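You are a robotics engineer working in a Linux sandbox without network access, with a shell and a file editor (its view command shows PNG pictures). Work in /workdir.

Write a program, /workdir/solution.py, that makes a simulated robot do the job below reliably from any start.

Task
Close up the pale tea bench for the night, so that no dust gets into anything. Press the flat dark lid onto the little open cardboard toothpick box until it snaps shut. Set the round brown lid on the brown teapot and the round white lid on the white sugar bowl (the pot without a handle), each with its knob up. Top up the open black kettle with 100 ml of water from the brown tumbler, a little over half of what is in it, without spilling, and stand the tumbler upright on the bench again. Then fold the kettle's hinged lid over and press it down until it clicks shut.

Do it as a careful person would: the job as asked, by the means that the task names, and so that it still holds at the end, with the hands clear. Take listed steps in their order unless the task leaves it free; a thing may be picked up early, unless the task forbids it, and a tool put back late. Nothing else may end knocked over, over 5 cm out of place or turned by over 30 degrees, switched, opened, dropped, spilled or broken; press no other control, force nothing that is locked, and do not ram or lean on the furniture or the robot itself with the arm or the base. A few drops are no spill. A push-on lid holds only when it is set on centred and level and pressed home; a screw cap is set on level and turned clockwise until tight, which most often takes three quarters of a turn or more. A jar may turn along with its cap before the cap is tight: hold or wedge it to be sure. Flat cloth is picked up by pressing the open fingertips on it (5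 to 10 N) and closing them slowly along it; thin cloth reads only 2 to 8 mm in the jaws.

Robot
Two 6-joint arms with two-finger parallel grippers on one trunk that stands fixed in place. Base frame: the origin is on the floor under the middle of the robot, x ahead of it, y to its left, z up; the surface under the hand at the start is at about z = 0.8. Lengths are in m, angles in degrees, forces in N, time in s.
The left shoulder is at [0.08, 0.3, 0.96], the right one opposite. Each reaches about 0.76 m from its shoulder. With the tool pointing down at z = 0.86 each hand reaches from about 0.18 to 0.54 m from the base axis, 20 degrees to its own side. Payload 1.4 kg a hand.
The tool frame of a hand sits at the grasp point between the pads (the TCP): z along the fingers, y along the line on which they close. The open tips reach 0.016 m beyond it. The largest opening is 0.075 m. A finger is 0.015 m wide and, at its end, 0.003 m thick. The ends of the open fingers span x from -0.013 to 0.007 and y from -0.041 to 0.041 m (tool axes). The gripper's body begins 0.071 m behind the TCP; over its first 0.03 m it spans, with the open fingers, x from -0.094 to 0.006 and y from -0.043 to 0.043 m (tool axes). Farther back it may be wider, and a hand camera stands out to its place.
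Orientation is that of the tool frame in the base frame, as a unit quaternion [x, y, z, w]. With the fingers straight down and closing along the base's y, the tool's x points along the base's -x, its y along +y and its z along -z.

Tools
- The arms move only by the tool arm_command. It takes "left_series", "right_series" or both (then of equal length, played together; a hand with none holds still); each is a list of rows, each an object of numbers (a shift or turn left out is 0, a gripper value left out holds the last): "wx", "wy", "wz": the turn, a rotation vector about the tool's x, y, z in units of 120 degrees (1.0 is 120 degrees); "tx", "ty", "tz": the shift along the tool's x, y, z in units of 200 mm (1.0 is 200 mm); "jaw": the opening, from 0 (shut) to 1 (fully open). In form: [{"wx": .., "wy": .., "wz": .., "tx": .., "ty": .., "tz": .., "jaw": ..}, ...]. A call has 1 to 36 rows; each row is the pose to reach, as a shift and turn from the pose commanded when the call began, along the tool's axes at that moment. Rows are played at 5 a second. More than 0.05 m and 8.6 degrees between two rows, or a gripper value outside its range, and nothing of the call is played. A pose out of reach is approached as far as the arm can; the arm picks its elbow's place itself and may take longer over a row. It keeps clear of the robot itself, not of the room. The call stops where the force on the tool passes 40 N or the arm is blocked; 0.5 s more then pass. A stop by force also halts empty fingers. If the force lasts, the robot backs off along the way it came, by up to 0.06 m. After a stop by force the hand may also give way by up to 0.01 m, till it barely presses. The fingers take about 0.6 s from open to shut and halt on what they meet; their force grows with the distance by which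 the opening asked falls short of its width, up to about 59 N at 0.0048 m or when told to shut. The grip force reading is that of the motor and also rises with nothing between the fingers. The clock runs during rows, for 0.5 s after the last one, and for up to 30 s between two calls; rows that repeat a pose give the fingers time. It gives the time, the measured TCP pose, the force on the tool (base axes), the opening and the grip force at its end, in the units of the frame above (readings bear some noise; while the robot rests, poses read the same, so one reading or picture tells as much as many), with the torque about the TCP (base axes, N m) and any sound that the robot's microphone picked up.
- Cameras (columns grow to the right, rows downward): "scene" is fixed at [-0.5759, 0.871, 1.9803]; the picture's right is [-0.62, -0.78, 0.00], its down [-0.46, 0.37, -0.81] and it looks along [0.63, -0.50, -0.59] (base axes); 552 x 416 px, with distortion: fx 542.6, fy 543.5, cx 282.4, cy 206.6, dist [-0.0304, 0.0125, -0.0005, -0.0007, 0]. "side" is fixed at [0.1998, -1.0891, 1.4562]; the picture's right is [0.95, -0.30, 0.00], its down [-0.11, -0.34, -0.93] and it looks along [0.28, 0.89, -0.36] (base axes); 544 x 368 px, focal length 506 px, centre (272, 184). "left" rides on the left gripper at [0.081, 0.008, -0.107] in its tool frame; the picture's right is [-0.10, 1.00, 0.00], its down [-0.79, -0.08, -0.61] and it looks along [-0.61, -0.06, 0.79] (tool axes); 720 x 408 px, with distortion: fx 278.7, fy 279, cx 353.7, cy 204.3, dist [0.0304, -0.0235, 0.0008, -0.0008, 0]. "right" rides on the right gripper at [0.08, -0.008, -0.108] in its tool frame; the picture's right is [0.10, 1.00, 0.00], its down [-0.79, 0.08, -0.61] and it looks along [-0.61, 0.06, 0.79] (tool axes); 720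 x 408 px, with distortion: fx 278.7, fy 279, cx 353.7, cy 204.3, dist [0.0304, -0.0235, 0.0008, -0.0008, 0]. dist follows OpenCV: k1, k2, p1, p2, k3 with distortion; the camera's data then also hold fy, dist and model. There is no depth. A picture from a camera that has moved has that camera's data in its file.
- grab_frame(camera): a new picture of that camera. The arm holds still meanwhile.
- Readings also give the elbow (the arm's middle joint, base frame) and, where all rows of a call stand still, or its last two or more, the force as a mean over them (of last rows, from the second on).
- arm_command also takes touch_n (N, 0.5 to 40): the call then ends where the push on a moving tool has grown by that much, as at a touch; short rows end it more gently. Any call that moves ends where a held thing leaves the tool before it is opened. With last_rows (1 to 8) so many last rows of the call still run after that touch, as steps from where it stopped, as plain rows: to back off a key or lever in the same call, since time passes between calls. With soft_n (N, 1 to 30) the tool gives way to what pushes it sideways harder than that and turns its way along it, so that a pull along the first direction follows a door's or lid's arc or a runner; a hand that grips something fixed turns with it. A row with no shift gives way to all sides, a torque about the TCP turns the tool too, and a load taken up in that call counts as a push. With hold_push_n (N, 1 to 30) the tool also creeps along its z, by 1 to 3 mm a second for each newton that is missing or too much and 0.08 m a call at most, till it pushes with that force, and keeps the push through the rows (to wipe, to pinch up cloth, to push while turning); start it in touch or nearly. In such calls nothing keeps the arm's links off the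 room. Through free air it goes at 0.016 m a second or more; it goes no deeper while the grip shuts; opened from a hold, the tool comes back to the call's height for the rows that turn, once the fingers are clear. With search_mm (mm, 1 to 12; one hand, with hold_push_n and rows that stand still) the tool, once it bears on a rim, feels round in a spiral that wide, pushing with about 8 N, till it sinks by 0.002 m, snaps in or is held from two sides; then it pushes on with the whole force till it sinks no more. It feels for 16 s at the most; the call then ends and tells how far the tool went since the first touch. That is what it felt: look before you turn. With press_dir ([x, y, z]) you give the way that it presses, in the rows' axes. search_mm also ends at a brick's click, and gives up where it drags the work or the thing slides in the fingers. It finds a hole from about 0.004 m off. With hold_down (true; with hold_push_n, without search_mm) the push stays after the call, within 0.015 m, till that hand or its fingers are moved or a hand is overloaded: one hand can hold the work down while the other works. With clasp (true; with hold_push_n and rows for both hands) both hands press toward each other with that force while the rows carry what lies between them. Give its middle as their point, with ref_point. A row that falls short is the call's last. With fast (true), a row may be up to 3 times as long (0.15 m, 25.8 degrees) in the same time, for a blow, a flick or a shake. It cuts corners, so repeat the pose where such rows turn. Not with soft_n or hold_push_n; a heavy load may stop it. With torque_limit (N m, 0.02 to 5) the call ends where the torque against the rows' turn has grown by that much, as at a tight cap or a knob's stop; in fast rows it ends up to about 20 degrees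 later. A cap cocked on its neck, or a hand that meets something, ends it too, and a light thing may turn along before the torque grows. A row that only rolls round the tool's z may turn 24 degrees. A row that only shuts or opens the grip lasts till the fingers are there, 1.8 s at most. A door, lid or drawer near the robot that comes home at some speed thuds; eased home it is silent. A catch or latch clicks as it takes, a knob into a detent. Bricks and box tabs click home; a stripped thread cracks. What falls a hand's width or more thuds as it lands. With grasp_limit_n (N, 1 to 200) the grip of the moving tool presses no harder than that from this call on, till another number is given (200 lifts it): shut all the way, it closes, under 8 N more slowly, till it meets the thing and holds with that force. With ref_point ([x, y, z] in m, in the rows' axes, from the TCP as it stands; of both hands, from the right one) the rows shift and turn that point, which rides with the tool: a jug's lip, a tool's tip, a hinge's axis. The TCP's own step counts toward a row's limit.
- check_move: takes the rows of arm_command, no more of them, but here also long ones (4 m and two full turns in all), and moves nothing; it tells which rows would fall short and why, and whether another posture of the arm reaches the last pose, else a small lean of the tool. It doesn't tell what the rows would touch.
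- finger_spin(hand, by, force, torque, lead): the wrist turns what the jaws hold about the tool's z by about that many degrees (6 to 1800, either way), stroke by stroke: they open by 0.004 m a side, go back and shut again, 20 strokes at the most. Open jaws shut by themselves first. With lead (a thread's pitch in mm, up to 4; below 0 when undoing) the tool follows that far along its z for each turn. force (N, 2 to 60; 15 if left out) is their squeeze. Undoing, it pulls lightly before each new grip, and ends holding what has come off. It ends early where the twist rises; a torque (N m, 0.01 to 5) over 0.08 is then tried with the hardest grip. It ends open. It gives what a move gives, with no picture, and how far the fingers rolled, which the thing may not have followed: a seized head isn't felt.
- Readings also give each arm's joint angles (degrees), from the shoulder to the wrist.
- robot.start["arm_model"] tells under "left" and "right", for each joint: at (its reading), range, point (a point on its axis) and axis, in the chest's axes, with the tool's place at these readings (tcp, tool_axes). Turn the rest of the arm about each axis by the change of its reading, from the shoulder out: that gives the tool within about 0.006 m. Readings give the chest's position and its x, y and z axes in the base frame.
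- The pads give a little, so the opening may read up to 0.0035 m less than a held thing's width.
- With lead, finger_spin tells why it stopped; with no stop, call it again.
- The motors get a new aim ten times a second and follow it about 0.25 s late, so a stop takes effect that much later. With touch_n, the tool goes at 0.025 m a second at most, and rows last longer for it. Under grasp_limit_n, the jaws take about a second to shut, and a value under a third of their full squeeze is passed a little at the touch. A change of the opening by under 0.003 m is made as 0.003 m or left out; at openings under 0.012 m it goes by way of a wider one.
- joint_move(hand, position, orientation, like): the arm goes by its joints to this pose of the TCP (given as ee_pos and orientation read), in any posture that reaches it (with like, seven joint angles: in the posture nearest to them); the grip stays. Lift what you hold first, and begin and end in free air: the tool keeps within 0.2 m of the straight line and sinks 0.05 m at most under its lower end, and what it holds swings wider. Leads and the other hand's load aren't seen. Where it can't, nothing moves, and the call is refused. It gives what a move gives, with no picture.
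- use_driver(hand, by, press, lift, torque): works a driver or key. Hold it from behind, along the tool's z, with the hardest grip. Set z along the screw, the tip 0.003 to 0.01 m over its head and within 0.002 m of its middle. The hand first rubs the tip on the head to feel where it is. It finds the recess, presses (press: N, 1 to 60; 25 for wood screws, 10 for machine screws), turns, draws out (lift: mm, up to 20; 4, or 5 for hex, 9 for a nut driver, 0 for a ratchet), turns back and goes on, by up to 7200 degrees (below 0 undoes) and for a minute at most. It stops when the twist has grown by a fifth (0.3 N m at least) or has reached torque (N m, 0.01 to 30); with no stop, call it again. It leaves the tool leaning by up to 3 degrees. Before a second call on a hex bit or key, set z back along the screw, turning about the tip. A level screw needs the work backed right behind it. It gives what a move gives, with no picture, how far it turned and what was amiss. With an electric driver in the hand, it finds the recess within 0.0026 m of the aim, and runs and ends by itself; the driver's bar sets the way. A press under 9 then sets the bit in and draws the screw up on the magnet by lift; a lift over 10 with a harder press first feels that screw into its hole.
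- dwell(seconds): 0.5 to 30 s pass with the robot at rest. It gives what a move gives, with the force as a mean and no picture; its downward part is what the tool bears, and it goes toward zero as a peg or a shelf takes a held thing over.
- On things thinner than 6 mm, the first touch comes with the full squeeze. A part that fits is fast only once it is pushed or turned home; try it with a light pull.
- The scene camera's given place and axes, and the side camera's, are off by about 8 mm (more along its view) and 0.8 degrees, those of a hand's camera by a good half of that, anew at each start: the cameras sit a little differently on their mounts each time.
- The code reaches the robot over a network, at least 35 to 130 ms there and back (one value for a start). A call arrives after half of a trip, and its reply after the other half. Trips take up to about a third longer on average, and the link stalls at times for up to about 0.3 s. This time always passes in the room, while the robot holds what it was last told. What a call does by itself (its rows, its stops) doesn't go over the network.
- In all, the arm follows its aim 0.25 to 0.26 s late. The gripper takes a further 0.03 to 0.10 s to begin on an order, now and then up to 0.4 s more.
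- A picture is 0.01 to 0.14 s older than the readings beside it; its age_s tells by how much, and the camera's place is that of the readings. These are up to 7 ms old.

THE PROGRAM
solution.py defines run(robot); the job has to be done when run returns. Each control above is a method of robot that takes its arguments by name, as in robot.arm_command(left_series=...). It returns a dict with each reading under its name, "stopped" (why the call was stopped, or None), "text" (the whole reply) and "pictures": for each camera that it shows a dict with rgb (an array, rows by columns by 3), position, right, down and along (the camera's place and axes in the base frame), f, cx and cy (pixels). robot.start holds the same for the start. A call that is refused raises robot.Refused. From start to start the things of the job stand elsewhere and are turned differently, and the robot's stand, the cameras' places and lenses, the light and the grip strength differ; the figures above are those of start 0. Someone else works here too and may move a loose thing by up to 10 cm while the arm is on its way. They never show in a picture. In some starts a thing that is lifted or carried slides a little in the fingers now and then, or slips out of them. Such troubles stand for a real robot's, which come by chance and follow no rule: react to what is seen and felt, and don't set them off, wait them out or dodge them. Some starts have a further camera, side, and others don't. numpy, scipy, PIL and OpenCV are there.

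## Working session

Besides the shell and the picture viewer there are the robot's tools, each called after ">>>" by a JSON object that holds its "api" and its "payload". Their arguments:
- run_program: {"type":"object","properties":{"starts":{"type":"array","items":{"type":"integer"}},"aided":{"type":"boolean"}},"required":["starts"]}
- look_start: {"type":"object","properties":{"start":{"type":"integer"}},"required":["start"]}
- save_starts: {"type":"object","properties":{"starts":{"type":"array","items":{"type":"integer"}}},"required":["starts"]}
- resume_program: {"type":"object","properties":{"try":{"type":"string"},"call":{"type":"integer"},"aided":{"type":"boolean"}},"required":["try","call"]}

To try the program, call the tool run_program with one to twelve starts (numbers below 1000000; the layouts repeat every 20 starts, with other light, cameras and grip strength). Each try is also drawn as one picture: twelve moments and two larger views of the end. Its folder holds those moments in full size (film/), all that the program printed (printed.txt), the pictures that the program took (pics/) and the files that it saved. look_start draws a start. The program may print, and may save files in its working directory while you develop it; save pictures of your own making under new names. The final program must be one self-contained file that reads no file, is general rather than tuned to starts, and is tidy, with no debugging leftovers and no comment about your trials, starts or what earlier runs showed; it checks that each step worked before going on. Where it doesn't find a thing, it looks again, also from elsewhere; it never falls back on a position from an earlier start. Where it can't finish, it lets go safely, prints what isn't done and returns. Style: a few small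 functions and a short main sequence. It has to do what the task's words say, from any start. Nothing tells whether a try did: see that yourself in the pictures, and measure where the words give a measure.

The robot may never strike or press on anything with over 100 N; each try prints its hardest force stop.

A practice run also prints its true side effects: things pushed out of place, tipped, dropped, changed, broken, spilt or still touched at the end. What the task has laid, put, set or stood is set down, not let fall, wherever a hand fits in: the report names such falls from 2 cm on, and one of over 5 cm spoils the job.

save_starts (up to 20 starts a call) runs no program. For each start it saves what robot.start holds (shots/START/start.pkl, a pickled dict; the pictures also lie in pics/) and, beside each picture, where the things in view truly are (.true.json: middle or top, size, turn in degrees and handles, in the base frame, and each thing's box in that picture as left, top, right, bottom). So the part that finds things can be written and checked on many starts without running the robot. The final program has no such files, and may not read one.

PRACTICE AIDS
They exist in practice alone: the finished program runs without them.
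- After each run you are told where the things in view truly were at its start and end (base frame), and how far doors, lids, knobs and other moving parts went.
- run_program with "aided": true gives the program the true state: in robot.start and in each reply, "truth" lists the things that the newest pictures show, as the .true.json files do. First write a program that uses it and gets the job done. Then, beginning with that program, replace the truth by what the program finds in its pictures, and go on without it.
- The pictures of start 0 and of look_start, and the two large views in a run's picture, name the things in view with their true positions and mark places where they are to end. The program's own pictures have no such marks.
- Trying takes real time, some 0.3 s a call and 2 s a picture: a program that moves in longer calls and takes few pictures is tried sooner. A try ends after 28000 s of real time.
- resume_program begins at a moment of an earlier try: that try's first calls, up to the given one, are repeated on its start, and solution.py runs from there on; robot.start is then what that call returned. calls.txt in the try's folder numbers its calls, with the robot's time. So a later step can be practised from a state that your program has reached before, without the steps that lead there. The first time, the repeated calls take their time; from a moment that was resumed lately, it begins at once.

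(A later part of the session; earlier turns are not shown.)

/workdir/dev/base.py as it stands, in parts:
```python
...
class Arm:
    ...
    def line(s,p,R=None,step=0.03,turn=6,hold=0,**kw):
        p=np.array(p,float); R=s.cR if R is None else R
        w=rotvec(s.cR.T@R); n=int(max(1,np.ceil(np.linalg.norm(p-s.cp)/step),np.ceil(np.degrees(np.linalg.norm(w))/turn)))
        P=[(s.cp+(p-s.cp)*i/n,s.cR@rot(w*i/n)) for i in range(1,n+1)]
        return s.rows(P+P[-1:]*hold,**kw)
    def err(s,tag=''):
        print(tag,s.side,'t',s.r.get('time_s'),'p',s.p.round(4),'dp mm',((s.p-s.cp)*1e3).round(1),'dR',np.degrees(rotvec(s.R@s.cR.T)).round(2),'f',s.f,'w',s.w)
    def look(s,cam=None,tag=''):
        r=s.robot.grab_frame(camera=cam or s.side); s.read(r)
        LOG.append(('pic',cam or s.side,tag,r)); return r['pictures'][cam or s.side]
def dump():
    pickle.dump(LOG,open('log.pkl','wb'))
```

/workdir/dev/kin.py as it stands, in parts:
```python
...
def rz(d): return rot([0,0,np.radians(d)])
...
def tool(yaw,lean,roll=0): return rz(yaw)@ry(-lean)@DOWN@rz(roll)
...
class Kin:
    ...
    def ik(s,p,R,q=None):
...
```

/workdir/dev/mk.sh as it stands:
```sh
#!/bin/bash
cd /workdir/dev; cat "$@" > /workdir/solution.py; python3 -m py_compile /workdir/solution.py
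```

>>> {"api": "run_program", "payload": {"starts": [0], "aided": true}}

```text
start 0: the program ran to its end; ended at 68 s after 82 calls; force stops 0; side effects: none; picture: runs/002_start0/film.png
truly, at the start (base frame, m): empty toothpick box middle [0.433, 0.215, 0.81], turned -91.0 degrees; teapot lid middle [0.351, -0.04, 0.816], turned -91.0 degrees; brown teapot middle [0.592, -0.22, 0.847], turned -1.0 degrees; sugar bowl lid middle [0.344, 0.075, 0.818], turned -73.0 degrees; sugar bowl middle [0.651, -0.088, 0.832], turned 97.0 degrees; smoked tumbler middle [0.53, 0.33, 0.865], turned 90.0 degrees; kettle middle [0.59, 0.137, 0.914], turned -90.0 degrees; tea bench top [0.53, -0.1, 0.8], turned 90.0 degrees; kettle lid middle [0.591, 0.115, 1.072], turned to 82.0 degrees (shut 0.0, open 82.0); toothpick box lid middle [0.38, 0.23, 0.804], turned 90.0 degrees; white guest towel middle [0.424, 0.39, 0.812], its own corners [[0.478, 0.328, 0.803], [0.481, 0.333, 0.809], [0.503, 0.347, 0.807], [0.479, 0.326, 0.819]], 29% lying open; blue teacup middle [0.45, -0.5, 0.836], turned -140.0 degrees; kettle switch middle [0.493, 0.113, 0.838], turned to 0.0 degrees (shut 0.0, open 14.0); kettle base middle [0.59, 0.168, 0.811], turned -90.0 degrees; tea tray middle [0.49, -0.59, 0.825], turned 90.0 degrees; towel warmer switch middle [0.538, 0.59, 0.834], turned to -7.0 degrees (shut -7.0, open 7.0)
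truly, at the end (base frame, m): empty toothpick box middle [0.433, 0.215, 0.81], turned -91.0 degrees; teapot lid middle [0.351, -0.04, 0.816], turned -91.0 degrees; brown teapot middle [0.592, -0.22, 0.847], turned -1.0 degrees; sugar bowl lid middle [0.344, 0.075, 0.818], turned -73.0 degrees; sugar bowl middle [0.651, -0.088, 0.832], turned 97.0 degrees; smoked tumbler middle [0.53, 0.33, 0.865], turned 90.0 degrees; kettle middle [0.59, 0.137, 0.914], turned -90.0 degrees; tea bench top [0.53, -0.1, 0.8], turned 90.0 degrees; kettle lid middle [0.591, 0.115, 1.072], turned to 82.0 degrees (shut 0.0, open 82.0); toothpick box lid middle [0.38, 0.23, 0.804], turned 90.0 degrees; white guest towel middle [0.424, 0.39, 0.812], its own corners [[0.478, 0.328, 0.803], [0.481, 0.333, 0.809], [0.503, 0.347, 0.807], [0.479, 0.326, 0.819]], 29% lying open; blue teacup middle [0.45, -0.5, 0.836], turned -140.0 degrees; kettle switch middle [0.493, 0.113, 0.838], turned to 0.0 degrees (shut 0.0, open 14.0); kettle base middle [0.59, 0.168, 0.811], turned -90.0 degrees; tea tray middle [0.49, -0.59, 0.825], turned 90.0 degrees; towel warmer switch middle [0.538, 0.59, 0.834], turned to -7.0 degrees (shut -7.0, open 7.0)
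truly, parts that move: kettle lid turns from 0 (shut) to 82 (open) degrees: 82 at the start, 82 to 82 on the way, 82 at the end; kettle switch turns from 0 (shut) to 14 (open) degrees: 0 at the start, 0 to 0 on the way, 0 at the end; towel warmer switch turns from -7 (shut) to 7 (open) degrees: -7 at the start, -7 to -7 on the way, -7 at the end
83] dp mm [ 0.7  2.3 -1.7] dR [ 0.01  0.3  -0.09] f [5.1 2.9 3.6] w 0.0751
(0, -0.001, 0) right t 55.0 p [ 0.3585 -0.1494  1.0777] dp mm [ 0.5  1.6 -2.3] dR [-0.25  0.5  -0.26] f [3.1 2.  2.6] w 0.0751
(0, -0.001, 0) right t 55.8 p [ 0.359  -0.1505  1.0776] dp mm [ 1.   1.5 -2.4] dR [-0.25  0.5  -0.26] f [2.3 1.3 1.8] w 0.0751
(0, 0, 0.001) right t 56.5 p [ 0.359  -0.1505  1.0776] dp mm [ 1.   1.5 -3.4] dR [-0.25  0.5  -0.26] f [1.5 1.8 0.4] w 0.0751
(0, 0, 0.001) right t 57.4 p [ 0.359  -0.151   1.0776] dp mm [ 1.   1.  -4.4] dR [-0.25  0.5  -0.26] f [-2.3  0.  -3.2] w 0.0751
(0, 0, 0.001) right t 58.1 p [ 0.3589 -0.151   1.0786] dp mm [ 0.9  1.  -4.4] dR [-0.3   0.37 -0.4 ] f [-0.9  0.  -2.6] w 0.0751
(0, 0, 0.001) right t 59.0 p [ 0.3587 -0.1512  1.0809] dp mm [ 0.7  0.8 -3.1] dR [-0.28  0.26 -0.41] f [-0.8 -0.1 -2. ] w 0.0751
(0, 0, -0.001) right t 59.8 p [ 0.3587 -0.1513  1.081 ] dp mm [ 0.7  0.7 -2. ] dR [-0.28  0.26 -0.41] f [ 0.6  0.6 -1.4] w 0.0751
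(0, 0, -0.001) right t 60.6 p [ 0.3586 -0.1513  1.081 ] dp mm [ 0.6  0.7 -1. ] dR [-0.17  0.28 -0.38] f [1.8 1.  3.1] w 0.0751
(0, 0, -0.001) right t 61.4 p [ 0.3586 -0.1511  1.0809] dp mm [ 0.6  0.9 -0.1] dR [-0.3   0.25 -0.3 ] f [0.5 0.8 1.5] w 0.0751
(0, 0, -0.001) right t 62.2 p [ 0.3587 -0.1509  1.0805] dp mm [0.7 1.1 0.5] dR [-0.3   0.25 -0.3 ] f [1.6 1.5 3.4] w 0.0751
(0, 0, -0.001) right t 63.0 p [ 0.358  -0.151   1.0787] dp mm [ 0.   1.  -0.3] dR [-0.35  0.47 -0.29] f [4.1 2.5 4.9] w 0.0751
(0, 0, -0.001) right t 63.8 p [ 0.3585 -0.1515  1.077 ] dp mm [ 0.5  0.5 -1. ] dR [-0.35  0.47 -0.29] f [2.3 2.7 1.7] w 0.0751
time_s: 66.4
left_ee_pos: [0.2989, 0.3013, 1.0488]
left_orientation: [-0.001, 0.978, 0.003, 0.21]
left_ft_force: [1.1, -0.2, 0.8]
left_mean force: [1.05, -0.72, 0.75]
left_moment: [0.02, 0.05, 0.05]
left_grip_width: 0.0751
left_grip_force: 0.0
left_joint angles: [-0.1, -17.8, 0.0, 104.4, 69.2, 90.3, -0.1]
left_elbow: [-0.0011, 0.3, 1.211]
right_ee_pos: [0.3585, -0.1515, 1.0769]
right_orientation: [-0.226, 0.951, 0.048, 0.206]
right_ft_force: [2.3, 1.9, 2.5]
right_mean force: [2.41, 1.83, 2.21]
right_moment: [-0.02, 0.04, -0.03]
right_grip_width: 0.0751
right_grip_force: 0.0
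right_joint angles: [26.5, 4.1, 0.0, 78.6, 72.9, 90.0, -0.3]
right_elbow: [0.095, -0.2829, 1.2229]
chest position: [-0.0001, 0.0, 0.9602]
chest axes: [[1.0, 0.0, 0.0], [0.0, 1.0, 0.0], [0.0, 0.0, 1.0]]
 right t 68.2 p [ 0.2998 -0.2998  1.0499] dp mm [-0.2  0.2 -0.1] dR [ 0.05  0.4  -0.22] f [3.  1.4 3.5] w 0.0751
```

```bash
cd /workdir/runs/002_start0; ls -la . pics film | head -50; head -c 3500 printed.txt | grep -v '^right_'; grep '^(0\|^ left\|^ right' printed.txt | head -42; head -5 calls.txt
```

```text
.:
total 9112
drwxr-xr-x 4 agent agent    4096 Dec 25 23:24 .
drwxr-xr-x 3 agent agent    4096 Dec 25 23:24 ..
-rw-r--r-- 1 agent agent    1759 Jan  1  1970 calls.txt
drwxr-xr-x 2 agent agent    4096 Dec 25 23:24 film
-rw-r--r-- 1 agent agent 1171052 Jan  1  1970 film.png
-rw-r--r-- 1 agent agent 8111194 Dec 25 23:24 log.pkl
drwxr-xr-x 2 agent agent    4096 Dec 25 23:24 pics
-rw-r--r-- 1 agent agent   14606 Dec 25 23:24 printed.txt
-rw-r--r-- 1 agent agent    4500 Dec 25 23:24 solution.py

film:
total 2632
drwxr-xr-x 2 agent agent   4096 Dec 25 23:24 .
drwxr-xr-x 4 agent agent   4096 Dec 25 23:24 ..
-rw-r--r-- 1 agent agent 231821 Jan  1  1970 00_0s.png
-rw-r--r-- 1 agent agent 218733 Jan  1  1970 01_6s.png
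-rw-r--r-- 1 agent agent 217058 Jan  1  1970 02_17s.png
-rw-r--r-- 1 agent agent 217148 Jan  1  1970 03_22s.png
-rw-r--r-- 1 agent agent 216760 Jan  1  1970 04_28s.png
-rw-r--r-- 1 agent agent 216893 Jan  1  1970 05_33s.png
-rw-r--r-- 1 agent agent 219859 Jan  1  1970 06_45s.png
-rw-r--r-- 1 agent agent 219715 Jan  1  1970 07_51s.png
-rw-r--r-- 1 agent agent 219906 Jan  1  1970 08_57s.png
-rw-r--r-- 1 agent agent 219900 Jan  1  1970 09_62s.png
-rw-r--r-- 1 agent agent 234609 Jan  1  1970 10_68s.png
-rw-r--r-- 1 agent agent 234706 Jan  1  1970 11_68s.png

pics:
total 5652
drwxr-xr-x 2 agent agent   4096 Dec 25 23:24 .
drwxr-xr-x 4 agent agent   4096 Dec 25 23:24 ..
-rw-r--r-- 1 agent agent    277 Jan  1  1970 000_left.json
-rw-r--r-- 1 agent agent 388357 Jan  1  1970 000_left.png
-rw-r--r-- 1 agent agent    279 Jan  1  1970 000_right.json
-rw-r--r-- 1 agent agent 456124 Jan  1  1970 000_right.png
-rw-r--r-- 1 agent agent    278 Jan  1  1970 000_scene.json
-rw-r--r-- 1 agent agent 333668 Jan  1  1970 000_scene.png
-rw-r--r-- 1 agent agent    199 Jan  1  1970 000_side.json
-rw-r--r-- 1 agent agent 323184 Jan  1  1970 000_side.png
-rw-r--r-- 1 agent agent    278 Jan  1  1970 002_left.json
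-rw-r--r-- 1 agent agent 393679 Jan  1  1970 002_left.png
-rw-r--r-- 1 agent agent    276 Jan  1  1970 005_left.json
-rw-r--r-- 1 agent agent 397236 Jan  1  1970 005_left.png
-rw-r--r-- 1 agent agent    276 Jan  1  1970 007_left.json
-rw-r--r-- 1 agent agent 391294 Jan  1  1970 007_left.png
-rw-r--r-- 1 agent agent    279 Jan  1  1970 010_right.json
-rw-r--r-- 1 agent agent 468242 Jan  1  1970 010_right.png
-rw-r--r-- 1 agent agent    277 Jan  1  1970 012_right.json
time_s: 0.8
left_ee_pos: [0.3964, 0.302, 0.8984]
left_orientation: [-0.002, 1.0, -0.005, -0.006]
left_ft_force: [0.6, 0.3, -2.8]
left_moment: [0.02, -0.06, 0.0]
left_grip_width: 0.0751
left_grip_force: 0.1
left_joint angles: [-0.6, 26.6, 0.0, 90.5, 63.7, 89.4, -0.4]
left_elbow: [0.1979, 0.3009, 1.1961]
left joints allow a turn about the tool's z of: [120.0, -120.0]
chest position: [-0.0001, 0.0, 0.9602]
chest axes: [[1.0, 0.0, 0.0], [0.0, 1.0, 0.0], [0.0, 0.0, 1.0]]
dict_keys(['stopped', 'text', 'time_s', 'left_ee_pos', 'left_orientation', 'left_ft_force', 'left_moment', 'left_grip_width', 'left_grip_force', 'left_joint angles', 'left_elbow', 'right_ee_pos', 'right_orientation', 'right_ft_force', 'right_moment', 'right_grip_width', 'right_grip_force', 'right_joint angles', 'right_elbow', "left joints allow a turn about the tool's z of", 'chest position', 'chest axes', 'truth', 'pictures']) dict_keys([])
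 left t 0.8 p [0.3964 0.302  0.8984] dp mm [-2.6  0.6 -7.1] dR [-0.    1.15  0.11] f [ 0.6  0.3 -2.8] w 0.0751
taken
dict_keys(['stopped', 'text', 'taken', 'truth', 'pictures']) dict_keys(['left'])
{'stopped': None, 'text': 'left hand would fall short: row 1 (row 1: joint 4 at its end (1 is at the shoulder); short by 0.294 m and 0.0 degrees; no clear posture reaches the last pose from here)', 'left hand would fall short': 'row 1 (row 1: joint 4 at its end (1 is at the shoulder); short by 0.294 m and 0.0 degrees; no clear posture reaches the last pose from here)', 'truth': [{'name': 'empty toothpick box', 'centre': [0.433, 0.215, 0.81], 'size': [0.06, 0.035, 0.02], 'yaw': -91.0, 'tilt': 0, 'foot_top_z': [0.8, 0.82]}, {'name': 'teapot lid', 'centre': [0.351, -0.04, 0.816], 'size': [0.069, 0.069, 0.032], 'yaw': -91.0, 'tilt': 0, 'foot_top_z': [0.8, 0.832], 'handles': [[0.351, -0.04, 0.829]]}, {'name': 'brown teapot', 'centre': [0.592, -0.22, 0.847], 'size': [0.202, 0.112, 0.095], 'yaw': -1.0, 'tilt': 0, 'foot_top_z': [0.8, 0.895], 'handles': [[0.689, -0.221, 0.855]]}, {'name': 'sugar bowl lid', 'centre': [0.344, 0.075, 0.818], 'size': [0.078, 0.078, 0.036], 'yaw': -73.0, 'tilt': 0, 'foot_top_z': [0.8, 0.836], 'handles': [[0.344, 0.075, 0.832]]}, {'name': 'sugar bowl', 'centre': [0.651, -0.088, 0.832], 'size': [0.089, 0.089, 0.065], 'yaw': 97.0, 'tilt': 0, 'foot_top_z': [0.8, 0.865]}, {'name': 'smoked tumbler', 'centre': [0.53, 0.33, 0.865], 'size': [0.068, 0.066, 0.13], 'yaw': 90.0, 'tilt': 0, 'foot_top_z': [0.8, 0.93]}, {'name': 'kettle', 'centre': [0.59, 0.137, 0.914], 'size': [0.219, 0.156, 0.196], 'yaw': -90.0, 'tilt': 0, 'foot_top_z': [0.816, 1.012], 'handles': [[0.59, 0.043, 0.929]]}, {'name': 'tea bench', 'top': [0.53, -0.1, 0.8], 'size': [2.06, 0.4], 'yaw': 90.0}, {'name':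 'kettle lid', 'centre': [0.591, 0.115, 1.072], 'handles': [[0.59, 0.094, 1.092]], 'moves': 'turns', 'axis': [1.0, 0.0, 0.0], 'pivot': [0.59, 0.106, 1.015], 'now': 82.0, 'shut_open': [0.0, 82.0]}, {'name': 'toothpick box lid', 'centre': [0.38, 0.23, 0.804], 'size': [0.062, 0.037, 0.008], 'yaw': 90.0, 'tilt': 0, 'foot_top_z': [0.8, 0.808]}, {'name': 'white guest towel', 'centre': [0.424, 0.39, 0.812], 'corners': [[0.365, 0.451, 0.816], [0.356, 0.328, 0.812], [0.503, 0.3
 left t 0.8 p [0.3964 0.302  0.8984] dp mm [-2.6  0.6 -7.1] dR [-0.    1.15  0.11] f [ 0.6  0.3 -2.8] w 0.0751
 left t 2.4 p [0.3325 0.3007 0.9793] dp mm [ 2.5  0.7 -0.7] dR [0.11 0.48 0.01] f [5.  1.  2.6] w 0.0751
 left t 4.1 p [0.3589 0.3011 1.0939] dp mm [-1.1  1.1 -6.1] dR [0.22 1.54 0.07] f [-1.4 -1.1 -4.7] w 0.0751
 right t 5.6 p [ 0.3324 -0.301   0.9793] dp mm [ 2.4 -1.  -0.7] dR [-0.09  0.02 -0.24] f [ 5.  -0.7  1.8] w 0.0751
 right t 7.3 p [ 0.3599 -0.2999  1.0962] dp mm [-0.1  0.1 -3.8] dR [-0.07  1.39 -0.14] f [-1.2 -0.7 -4.3] w 0.0751
 left t 9.2 p [0.3588 0.151  1.0805] dp mm [-1.2  1.   0.5] dR [-0.1  -0.25  0.47] f [-3.4  2.8 -4.4] w 0.0751
(0.001, 0, 0) left t 10.1 p [0.3607 0.1511 1.0809] dp mm [-0.3  1.1  0.9] dR [-0.21 -0.11  0.55] f [ 1.  -0.1 -0.7] w 0.0751
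(0.001, 0, 0) left t 10.9 p [0.3609 0.1512 1.0805] dp mm [-1.1  1.2  0.5] dR [-0.07 -0.14  0.46] f [-3.1  2.2 -2.6] w 0.0751
(0.001, 0, 0) left t 11.7 p [0.3623 0.1512 1.0805] dp mm [-0.7  1.2  0.5] dR [-0.05 -0.15  0.36] f [ 1.6 -1.3  1.7] w 0.0751
(0.001, 0, 0) left t 12.5 p [0.3625 0.1513 1.0801] dp mm [-1.5  1.3  0.1] dR [ 0.06 -0.17  0.38] f [-2.5  1.7 -2.4] w 0.0751
(0, 0.001, 0) left t 18.1 p [0.3605 0.1507 1.079 ] dp mm [ 2.5 -0.3 -1. ] dR [0.19 0.14 0.15] f [ 3.2 -2.1  3.5] w 0.0751
(0, 0.001, 0) left t 18.9 p [0.3605 0.1515 1.0782] dp mm [ 2.5 -0.5 -1.8] dR [0.19 0.26 0.25] f [ 3.2 -2.2  2.9] w 0.0751
(0, 0.001, 0) left t 19.7 p [0.3597 0.1524 1.0786] dp mm [ 1.7 -0.6 -1.4] dR [0.19 0.26 0.25] f [ 3.2 -2.5  2.5] w 0.0751
(0, 0.001, 0) left t 20.5 p [0.36   0.153  1.0785] dp mm [ 2.  -1.  -1.5] dR [0.32 0.22 0.16] f [ 3.3 -2.5  1.2] w 0.0751
(0, -0.001, 0) left t 21.3 p [0.3598 0.1525 1.0783] dp mm [ 1.8 -0.5 -1.7] dR [0.32 0.22 0.16] f [ 3.7 -1.9  3.3] w 0.0751
(0, -0.001, 0) left t 22.1 p [0.3595 0.1522 1.0782] dp mm [ 1.5  0.2 -1.8] dR [0.37 0.33 0.05] f [ 3.7 -1.6  3.1] w 0.0751
(0, -0.001, 0) left t 22.9 p [0.3591 0.1517 1.0783] dp mm [ 1.1  0.7 -1.7] dR [ 0.37  0.21 -0.05] f [1.5 0.2 0. ] w 0.0751
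(0, -0.001, 0) left t 23.7 p [0.359  0.1512 1.0783] dp mm [ 1.   1.2 -1.7] dR [ 0.29  0.35 -0.08] f [-0.9  1.1 -0.5] w 0.0751
(0, -0.001, 0) left t 24.5 p [0.359  0.1512 1.0783] dp mm [ 1.   2.2 -1.7] dR [ 0.29  0.35 -0.08] f [ 0.7  0.5 -1. ] w 0.0751
(0, -0.001, 0) left t 25.3 p [0.3582 0.1492 1.0782] dp mm [ 0.2  1.2 -1.8] dR [ 0.18  0.37 -0.11] f [ 0.4  0.4 -0.1] w 0.0751
(0, 0, 0.001) left t 26.1 p [0.3583 0.1493 1.0787] dp mm [ 0.3  1.3 -2.3] dR [ 0.15  0.26 -0.1 ] f [-2.4  1.4 -2.8] w 0.0751
(0, 0, 0.001) left t 26.9 p [0.3583 0.1492 1.0787] dp mm [ 0.3  1.2 -3.3] dR [ 0.15  0.26 -0.1 ] f [-1.   2.1 -2. ] w 0.0751
(0, 0, 0.001) left t 27.7 p [0.3589 0.1488 1.0818] dp mm [ 0.9  0.8 -1.2] dR [-0.04 -0.06 -0.14] f [-1.8  1.6 -2.6] w 0.0751
(0, 0, 0.001) left t 28.5 p [0.358  0.1485 1.0825] dp mm [ 0.   0.5 -1.5] dR [-0.02  0.05 -0.14] f [-2.   1.9 -2.6] w 0.0751
(0, 0, -0.001) left t 29.3 p [0.3581 0.1485 1.0825] dp mm [ 0.1  0.5 -0.5] dR [-0.02  0.05 -0.14] f [-1.   2.8 -3.3] w 0.0751
(0, 0, -0.001) left t 30.1 p [0.358  0.1487 1.0826] dp mm [0.  0.7 0.6] dR [-0.04 -0.06 -0.14] f [ 3.1 -0.8  3.3] w 0.0751
(0, 0, -0.001) left t 30.9 p [0.358  0.1485 1.0809] dp mm [ 0.   0.5 -0.1] dR [ 0.12  0.13 -0.12] f [2.6 0.2 2.3] w 0.0751
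(0, 0, -0.001) left t 31.7 p [0.3585 0.1484 1.0809] dp mm [0.5 0.4 0.9] dR [-0.02  0.05 -0.14] f [ 2.1 -0.7  2.4] w 0.0751
(0, 0, -0.001) left t 32.5 p [0.3584 0.1482 1.0794] dp mm [0.4 0.2 0.4] dR [ 0.09  0.02 -0.12] f [ 4.6 -1.9  4. ] w 0.0751
(0, 0, -0.001) left t 33.3 p [0.3584 0.1482 1.0785] dp mm [0.4 0.2 0.5] dR [ 0.13  0.15 -0.1 ] f [ 1.5 -0.3  1.9] w 0.0751
 left t 37.7 p [0.2994 0.3012 1.0493] dp mm [-0.6  1.2 -0.7] dR [0.34 0.76 0.07] f [ 2.9 -1.5  3.4] w 0.0751
 right t 39.6 p [ 0.3611 -0.1514  1.0802] dp mm [ 1.1 -1.4  0.2] dR [ 0.1  -0.25 -0.47] f [-4.4 -2.  -5.4] w 0.0751
(0.001, 0, 0) right t 40.5 p [ 0.3615 -0.1512  1.0805] dp mm [ 0.5 -1.2  0.5] dR [ 0.1  -0.25 -0.47] f [-2.3 -1.3 -2.9] w 0.0751
(0.001, 0, 0) right t 41.3 p [ 0.3618 -0.1513  1.0807] dp mm [-0.2 -1.3  0.7] dR [ 0.01 -0.27 -0.6 ] f [-2.4 -0.8 -1.8] w 0.0751
(0.001, 0, 0) right t 42.1 p [ 0.3636 -0.1508  1.0811] dp mm [ 0.6 -0.8  1.1] dR [ 0.1  -0.25 -0.47] f [-4.6 -1.8 -5.2] w 0.0751
(0.001, 0, 0) right t 43.0 p [ 0.3636 -0.1507  1.0811] dp mm [-0.4 -0.7  1.1] dR [ 0.1  -0.25 -0.47] f [-1.5 -1.9 -2.8] w 0.0751
(0, 0.001, 0) right t 48.5 p [ 0.36   -0.149   1.0786] dp mm [ 2.   0.  -1.4] dR [-0.24  0.24 -0.03] f [ 0.4 -0.7 -0.3] w 0.0751
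(0, 0.001, 0) right t 49.4 p [ 0.3597 -0.1485  1.0784] dp mm [ 1.7 -0.5 -1.6] dR [-0.13  0.27 -0.01] f [ 0.6 -0.5 -0.5] w 0.0751
(0, 0.001, 0) right t 50.1 p [ 0.3595 -0.1476  1.0783] dp mm [ 1.5 -0.6 -1.7] dR [-0.13  0.27 -0.01] f [2.4 0.6 4.3] w 0.0751
(0, 0.001, 0) right t 51.0 p [ 0.3584 -0.1462  1.0784] dp mm [ 0.4 -0.2 -1.6] dR [-0.02  0.3   0.02] f [ 0.1 -0.5  0.1] w 0.0751
(0, -0.001, 0) right t 51.8 p [ 0.3586 -0.1465  1.0784] dp mm [ 0.6  0.5 -1.6] dR [-0.02  0.3   0.02] f [ 1.  -0.7  0. ] w 0.0751
(0, -0.001, 0) right t 52.5 p [ 0.3588 -0.1472  1.0784] dp mm [ 0.8  0.8 -1.6] dR [ 0.01  0.3  -0.09] f [1.3 0.2 1. ] w 0.0751
1 0.8 s arm_command
2 0.9 s grab_frame
3 1.0 s check_move
4 2.4 s arm_command
5 2.5 s grab_frame
```

```bash
cd /workdir/dev; cat > vw.py <<'E'
import pickle,cv2,numpy as np,glob,sys
def load(run):
    d=sorted(glob.glob(f'/workdir/runs/{int(run):03d}_*'))[0]
    return pickle.load(open(d+'/log.pkl','rb'))
def pics(run): return [(e[1],e[2],e[3]['pictures'][e[1]],e[3].get('truth')) for e in load(run) if e[0]=='pic']
def sheet(ims,cols=2,scale=1.0,name='a',labels=None):
    h=max(i.shape[0] for i in ims); w=max(i.shape[1] for i in ims); out=[]
    for k,i in enumerate(ims):
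        if i.ndim==2: i=np.dstack([i]*3)
        c=np.zeros((h,w,3),np.uint8); c[:i.shape[0],:i.shape[1]]=i
        c=cv2.resize(c,None,fx=scale,fy=scale,interpolation=cv2.INTER_CUBIC if scale>1 else cv2.INTER_AREA)
        cv2.putText(c,str(labels[k] if labels else k),(4,16),0,0.5,(0,255,255),1); out.append(c)
    while len(out)%cols: out.append(out[0]*0)
    cv2.imwrite(f'/workdir/view/{name}.png',np.vstack([np.hstack(out[i:i+cols]) for i in range(0,len(out),cols)])[...,::-1])
E
python3 - <<'E'
from vw import *
P=pics(2)
sheet([p[2]['rgb'] for p in P[:8]],2,1,labels=[p[0]+p[1] for p in P])
print(P[1][3][:3])
E
```

```text
[{'name': 'empty toothpick box', 'centre': [0.433, 0.215, 0.81], 'size': [0.06, 0.035, 0.02], 'yaw': -91.0, 'tilt': 0, 'foot_top_z': [0.8, 0.82]}, {'name': 'teapot lid', 'centre': [0.351, -0.04, 0.816], 'size': [0.069, 0.069, 0.032], 'yaw': -91.0, 'tilt': 0, 'foot_top_z': [0.8, 0.832], 'handles': [[0.351, -0.04, 0.829]]}, {'name': 'brown teapot', 'centre': [0.592, -0.22, 0.847], 'size': [0.202, 0.112, 0.095], 'yaw': -1.0, 'tilt': 0, 'foot_top_z': [0.8, 0.895], 'handles': [[0.689, -0.221, 0.855]]}]
```

View /workdir/view/a.png

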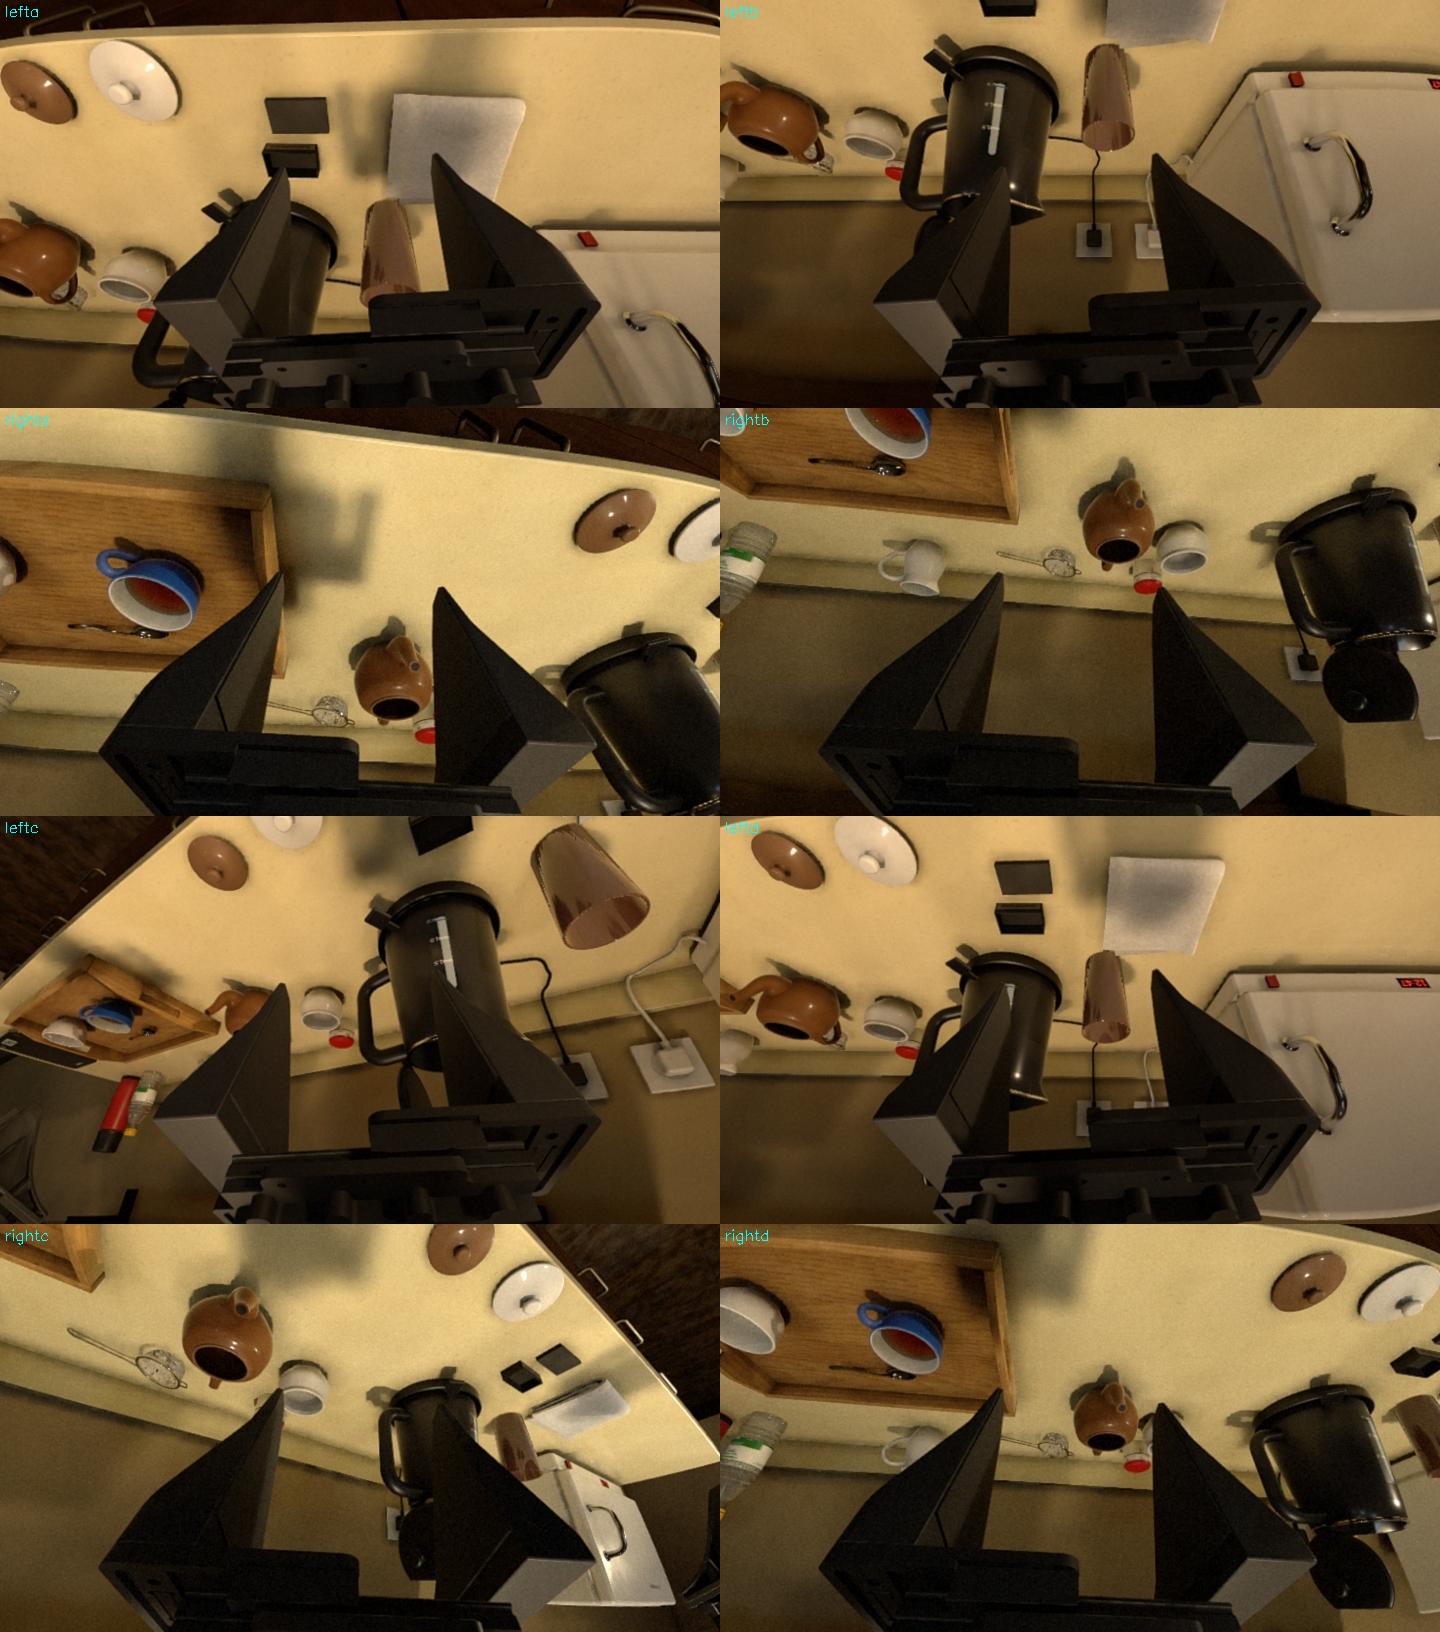

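```bash
cd /workdir/dev; cat >> base.py <<'E'
def things(r): return {t['name']:t for t in r['truth']}
def radial(A,p): return np.degrees(np.arctan2(p[1]-A.k.pt[0][1],p[0]-A.k.pt[0][0]))
E
cat > e2.py <<'E'
def run(robot):
    L=Arm(robot,'left'); R=Arm(robot,'right'); T=things(robot.start)
    c=lambda n:np.array(T[n]['centre'])
    try:
        def view(A,tgt,off,lean,tag,dyaw=0,roll=0):
            yaw=radial(A,tgt)+dyaw
            p=tgt+rz(yaw)@np.array(off)
            Rr=tool(yaw,lean,roll)
            if not A.k.ik(p,Rr,A.q)[1]: print('no ik',tag); return
            if p[2]>A.cp[2]+0.02: A.line(A.cp+[0,0,min(0.04,p[2]-A.cp[2])])
            A.line(p,Rr,hold=1); A.err(tag); A.look(tag=tag)
        L.line([0.33,0.3,0.98],tool(0,10)); R.line([0.33,-0.3,0.98],tool(0,10))
        for n in ('toothpick box lid','empty toothpick box'):
            t=c(n)
            view(L,t,[-0.0,0,0.07],0,n); view(L,t,[-0.03,0,0.05],0,n); view(L,t,[-0.02,0,0.06],0,n,roll=45); view(L,t,[-0.02,0,0.06],0,n,roll=-60)
            view(L,t,[-0.04,0,0.055],30,n)
        L.line(L.cp+[-0.03,0,0.1])
        t=c('smoked tumbler')
        view(L,t,[-0.12,0,0.10],45,'tumbler'); view(L,t,[-0.09,0,0.07],55,'tumbler'); view(L,t,[-0.08,0,0.14],45,'tumbler'); view(L,t,[-0.09,0,0.14],25,'tumbler')
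        view(L,t,[-0.01,0,0.14],40,'tumbler')
        L.line([0.45,0.3,1.1],tool(0,50))
        t=c('kettle')
        view(L,t,[-0.15,0.05,0.22],50,'kettle');view(L,t,[-0.17,0.1,0.25],55,'kettle')
        L.line([0.3,0.3,1.05],tool(0,25))
        for n in ('teapot lid','sugar bowl lid'):
            t=c(n)
            R.line(R.cp*[1,1,0]+[0,0,0.95])
            view(R,t,[-0.0,0,0.10],10,n); view(R,t,[-0.04,0,0.06],20,n); view(R,t,[-0.04,0,0.05],45,n); view(R,t,[-0.06,0,0.035],45,n)
        R.line(R.cp*[1,1,0]+[0,0,0.98])
        for n in ('sugar bowl','brown teapot'):
            t=c(n)
            view(R,t,[-0.14,0,0.14],30,n); view(R,t,[-0.08,0,0.13],40,n);  view(R,t,[-0.03,0,0.12],50,n); view(R,t,[-0.05,0,0.09],50,n)
            R.line(R.cp+[-0.08,0,0.05])
    finally: dump()
E
./mk.sh kin.py base.py e2.py
```

```text
(no output)
```

>>> {"api": "run_program", "payload": {"starts": [6], "aided": true}}

```text
start 6: the program ran to its end; ended at 83 s after 78 calls; force stops 0; side effects: none; picture: runs/003_start6/film.png
truly, at the start (base frame, m): empty toothpick box middle [0.464, 0.141, 0.81], turned 110.0 degrees; teapot lid middle [0.504, -0.13, 0.816], turned 112.0 degrees; brown teapot middle [0.653, -0.272, 0.847], turned -13.0 degrees; sugar bowl lid middle [0.46, 0.015, 0.818], turned 53.0 degrees; sugar bowl middle [0.7, -0.071, 0.832], turned -81.0 degrees; smoked tumbler middle [0.63, 0.33, 0.865], turned 90.0 degrees; kettle middle [0.69, 0.137, 0.914], turned -90.0 degrees; tea bench top [0.63, -0.1, 0.8], turned 90.0 degrees; kettle lid middle [0.691, 0.115, 1.072], turned to 82.0 degrees (shut 0.0, open 82.0); toothpick box lid middle [0.48, 0.23, 0.804], turned 90.0 degrees; white guest towel middle [0.524, 0.39, 0.812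], its own corners [[0.578, 0.328, 0.803], [0.581, 0.333, 0.809], [0.603, 0.347, 0.807], [0.579, 0.326, 0.819]], 29% lying open; blue teacup middle [0.55, -0.5, 0.836], turned -140.0 degrees; kettle switch middle [0.593, 0.113, 0.838], turned to 0.0 degrees (shut 0.0, open 14.0); kettle base middle [0.69, 0.168, 0.811], turned -90.0 degrees; tea tray middle [0.59, -0.59, 0.825], turned 90.0 degrees; towel warmer switch middle [0.638, 0.59, 0.834], turned to -7.0 degrees (shut -7.0, open 7.0)
truly, at the end (base frame, m): empty toothpick box middle [0.464, 0.141, 0.81], turned 110.0 degrees; teapot lid middle [0.504, -0.13, 0.816], turned 112.0 degrees; brown teapot middle [0.653, -0.272, 0.847], turned -13.0 degrees; sugar bowl lid middle [0.46, 0.015, 0.818], turned 53.0 degrees; sugar bowl middle [0.7, -0.071, 0.832], turned -81.0 degrees; smoked tumbler middle [0.63, 0.33, 0.865], turned 90.0 degrees; kettle middle [0.69, 0.137, 0.914], turned -90.0 degrees; tea bench top [0.63, -0.1, 0.8], turned 90.0 degrees; kettle lid middle [0.691, 0.115, 1.072], turned to 82.0 degrees (shut 0.0, open 82.0); blue teacup middle [0.55, -0.5, 0.836], turned -140.0 degrees; toothpick box lid middle [0.48, 0.23, 0.804], turned 90.0 degrees; white guest towel middle [0.524, 0.39, 0.812], its own corners [[0.578, 0.328, 0.803], [0.581, 0.333, 0.809], [0.603, 0.347, 0.807], [0.579, 0.326, 0.819]], 29% lying open; tea tray middle [0.59, -0.59, 0.825], turned 90.0 degrees; teaspoon middle [0.66, -0.6, 0.816], turned 95.0 degrees; tea strainer middle [0.86, -0.35, 0.824], turned 98.0 degrees; dial middle [0.87, -0.11, 0.848], turned to 0.0 degrees (shut 0.0, open 355.0)
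truly, parts that move: kettle lid turns from 0 (shut) to 82 (open) degrees: 82 at the start, 82 to 82 on the way, 82 at the end; kettle switch turns from 0 (shut) to 14 (open) degrees: 0 at the start, 0 to 0 on the way, 0 at the end; towel warmer switch turns from -7 (shut) to 7 (open) degrees: -7 at the start, -7 to -7 on the way, -7 at the end; teapot cupboard left door turns from 0 (shut) to 95 (open) degrees: 0 at the start, 0 to 0 on the way, 0 at the end; dial turns from 0 (shut) to 355 (open) degrees: 0 at the start, 0 to 0 on the way, 0 at the end
eft t 38.4 p [0.5474 0.3262 1.007 ] dp mm [-2.7  0.4  2. ] dR [ 0.06 -0.43 -0.13] f [-6.7 -0.5 -3.1] w 0.0749
tumbler left t 40.1 p [0.539  0.3258 1.0085] dp mm [-1.1  0.5  3.5] dR [ 0.04 -0.43  0.06] f [-10.7  -1.   -5.6] w 0.0749
tumbler left t 41.6 p [0.6186 0.3294 1.011 ] dp mm [-1.4 -0.1  6. ] dR [ 0.03 -0.02 -0.06] f [-13.   -0.6  -5.2] w 0.0749
kettle left t 46.4 p [0.5554 0.2257 1.1384] dp mm [-1.9  2.7  4.4] dR [-0.13 -0.43  0.54] f [-4.4  1.4 -4.4] w 0.0749
kettle left t 48.7 p [0.5525 0.2773 1.16  ] dp mm [ 2.   0.9 -4. ] dR [0.09 0.93 0.38] f [ 3.5 -0.2  3.4] w 0.0749
teapot lid right t 54.9 p [ 0.5049 -0.1339  0.9205] dp mm [ 0.9 -3.9  4.5] dR [ 0.41 -0.65 -0.45] f [2.2 0.7 1.1] w 0.0749
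teapot lid right t 56.2 p [ 0.4684 -0.1445  0.8722] dp mm [ 1.8 -0.2 -3.8] dR [-0.07  0.45 -0.47] f [ 7.2  1.8 -0.6] w 0.0749
teapot lid right t 58.0 p [ 0.466  -0.145   0.8619] dp mm [-0.6 -0.7 -4.1] dR [-0.41  0.97 -0.2 ] f [3.5 1.9 0. ] w 0.0749
teapot lid right t 59.1 p [ 0.4467 -0.1532  0.8475] dp mm [-1.3 -1.8 -3.5] dR [-0.4   1.13 -0.32] f [ 3.4  0.7 -0.4] w 0.0749
no ik sugar bowl lid
sugar bowl lid right t 62.8 p [ 0.428  -0.0106  0.8795] dp mm [-0.6 -0.9  1.5] dR [ 0.25 -0.51 -0.26] f [-2.2 -2.6  0.7] w 0.0749
sugar bowl lid right t 64.7 p [ 0.4288 -0.0108  0.8641] dp mm [ 0.2 -1.1 -3.9] dR [-0.61  0.56 -0.34] f [ 4.7  4.9 -1.4] w 0.0749
sugar bowl lid right t 65.7 p [ 0.4118 -0.0231  0.8489] dp mm [-1.1 -1.  -4.1] dR [-0.57  0.46 -0.35] f [ 2.6  2.5 -1. ] w 0.0749
sugar bowl right t 69.8 p [ 0.569  -0.1174  0.9772] dp mm [0.8 0.7 5.2] dR [ 0.55 -0.4   0.36] f [-0.5  0.4 -0.7] w 0.0749
sugar bowl right t 71.3 p [ 0.6234 -0.0983  0.9648] dp mm [-1.3 -0.4  2.8] dR [ 0.3  -0.2   0.14] f [1.5 1.9 1.7] w 0.0749
sugar bowl right t 72.5 p [ 0.6702 -0.0808  0.9573] dp mm [-1.6  0.3  5.3] dR [ 0.11 -0.2   0.05] f [4.3 0.8 1.3] w 0.0749
sugar bowl right t 73.8 p [ 0.651  -0.088   0.9126] dp mm [-1.9 -0.2 -9.4] dR [-0.38  1.12  0.06] f [7.9 2.2 1.7] w 0.0749
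brown teapot right t 77.5 p [ 0.5139 -0.2782  0.9784] dp mm [ 0.7  0.4 -8.6] dR [ 0.03  0.57 -0.19] f [-0.3  0.  -3.4] w 0.0749
brown teapot right t 78.9 p [ 0.571  -0.2745  0.981 ] dp mm [-2.1  1.3  4. ] dR [ 0.04 -0.24 -0.12] f [-2.8  0.3  0.9] w 0.0749
brown teapot right t 80.2 p [ 0.6212 -0.2732  0.9763] dp mm [-1.8  0.2  9.3] dR [-0.02 -0.72 -0.18] f [-0.4  0.2  1.4] w 0.0749
brown teapot right t 81.5 p [ 0.6013 -0.2742  0.9289] dp mm [-1.8  0.1 -8.1] dR [-0.17  1.17 -0.23] f [ 5.5 -0.2  0.6] w 0.0749
```

```bash
cd /workdir/dev; python3 - <<'E'
from vw import *
P=pics(3)
for i,p in enumerate(P): print(i,p[1],end='; ')
crop=lambda i,x0=180,y0=0,w=360,h=270:P[i][2]['rgb'][y0:y0+h,x0:x0+w]
sheet([crop(i) for i in (1,3,4,6,7,9)],3,1.6,'a')
sheet([crop(i) for i in (10,11,12,13,14,15)],3,1.6,'b')
sheet([crop(i,y0=30) for i in (18,19,20,21,22,23,25,26,27,29,30,31)],4,1.3,'c')
E
```

```text
0 toothpick box lid; 1 toothpick box lid; 2 toothpick box lid; 3 toothpick box lid; 4 toothpick box lid; 5 empty toothpick box; 6 empty toothpick box; 7 empty toothpick box; 8 empty toothpick box; 9 empty toothpick box; 10 tumbler; 11 tumbler; 12 tumbler; 13 tumbler; 14 tumbler; 15 kettle; 16 kettle; 17 teapot lid; 18 teapot lid; 19 teapot lid; 20 teapot lid; 21 sugar bowl lid; 22 sugar bowl lid; 23 sugar bowl lid; 24 sugar bowl; 25 sugar bowl; 26 sugar bowl; 27 sugar bowl; 28 brown teapot; 29 brown teapot; 30 brown teapot; 31 brown teapot; 
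```

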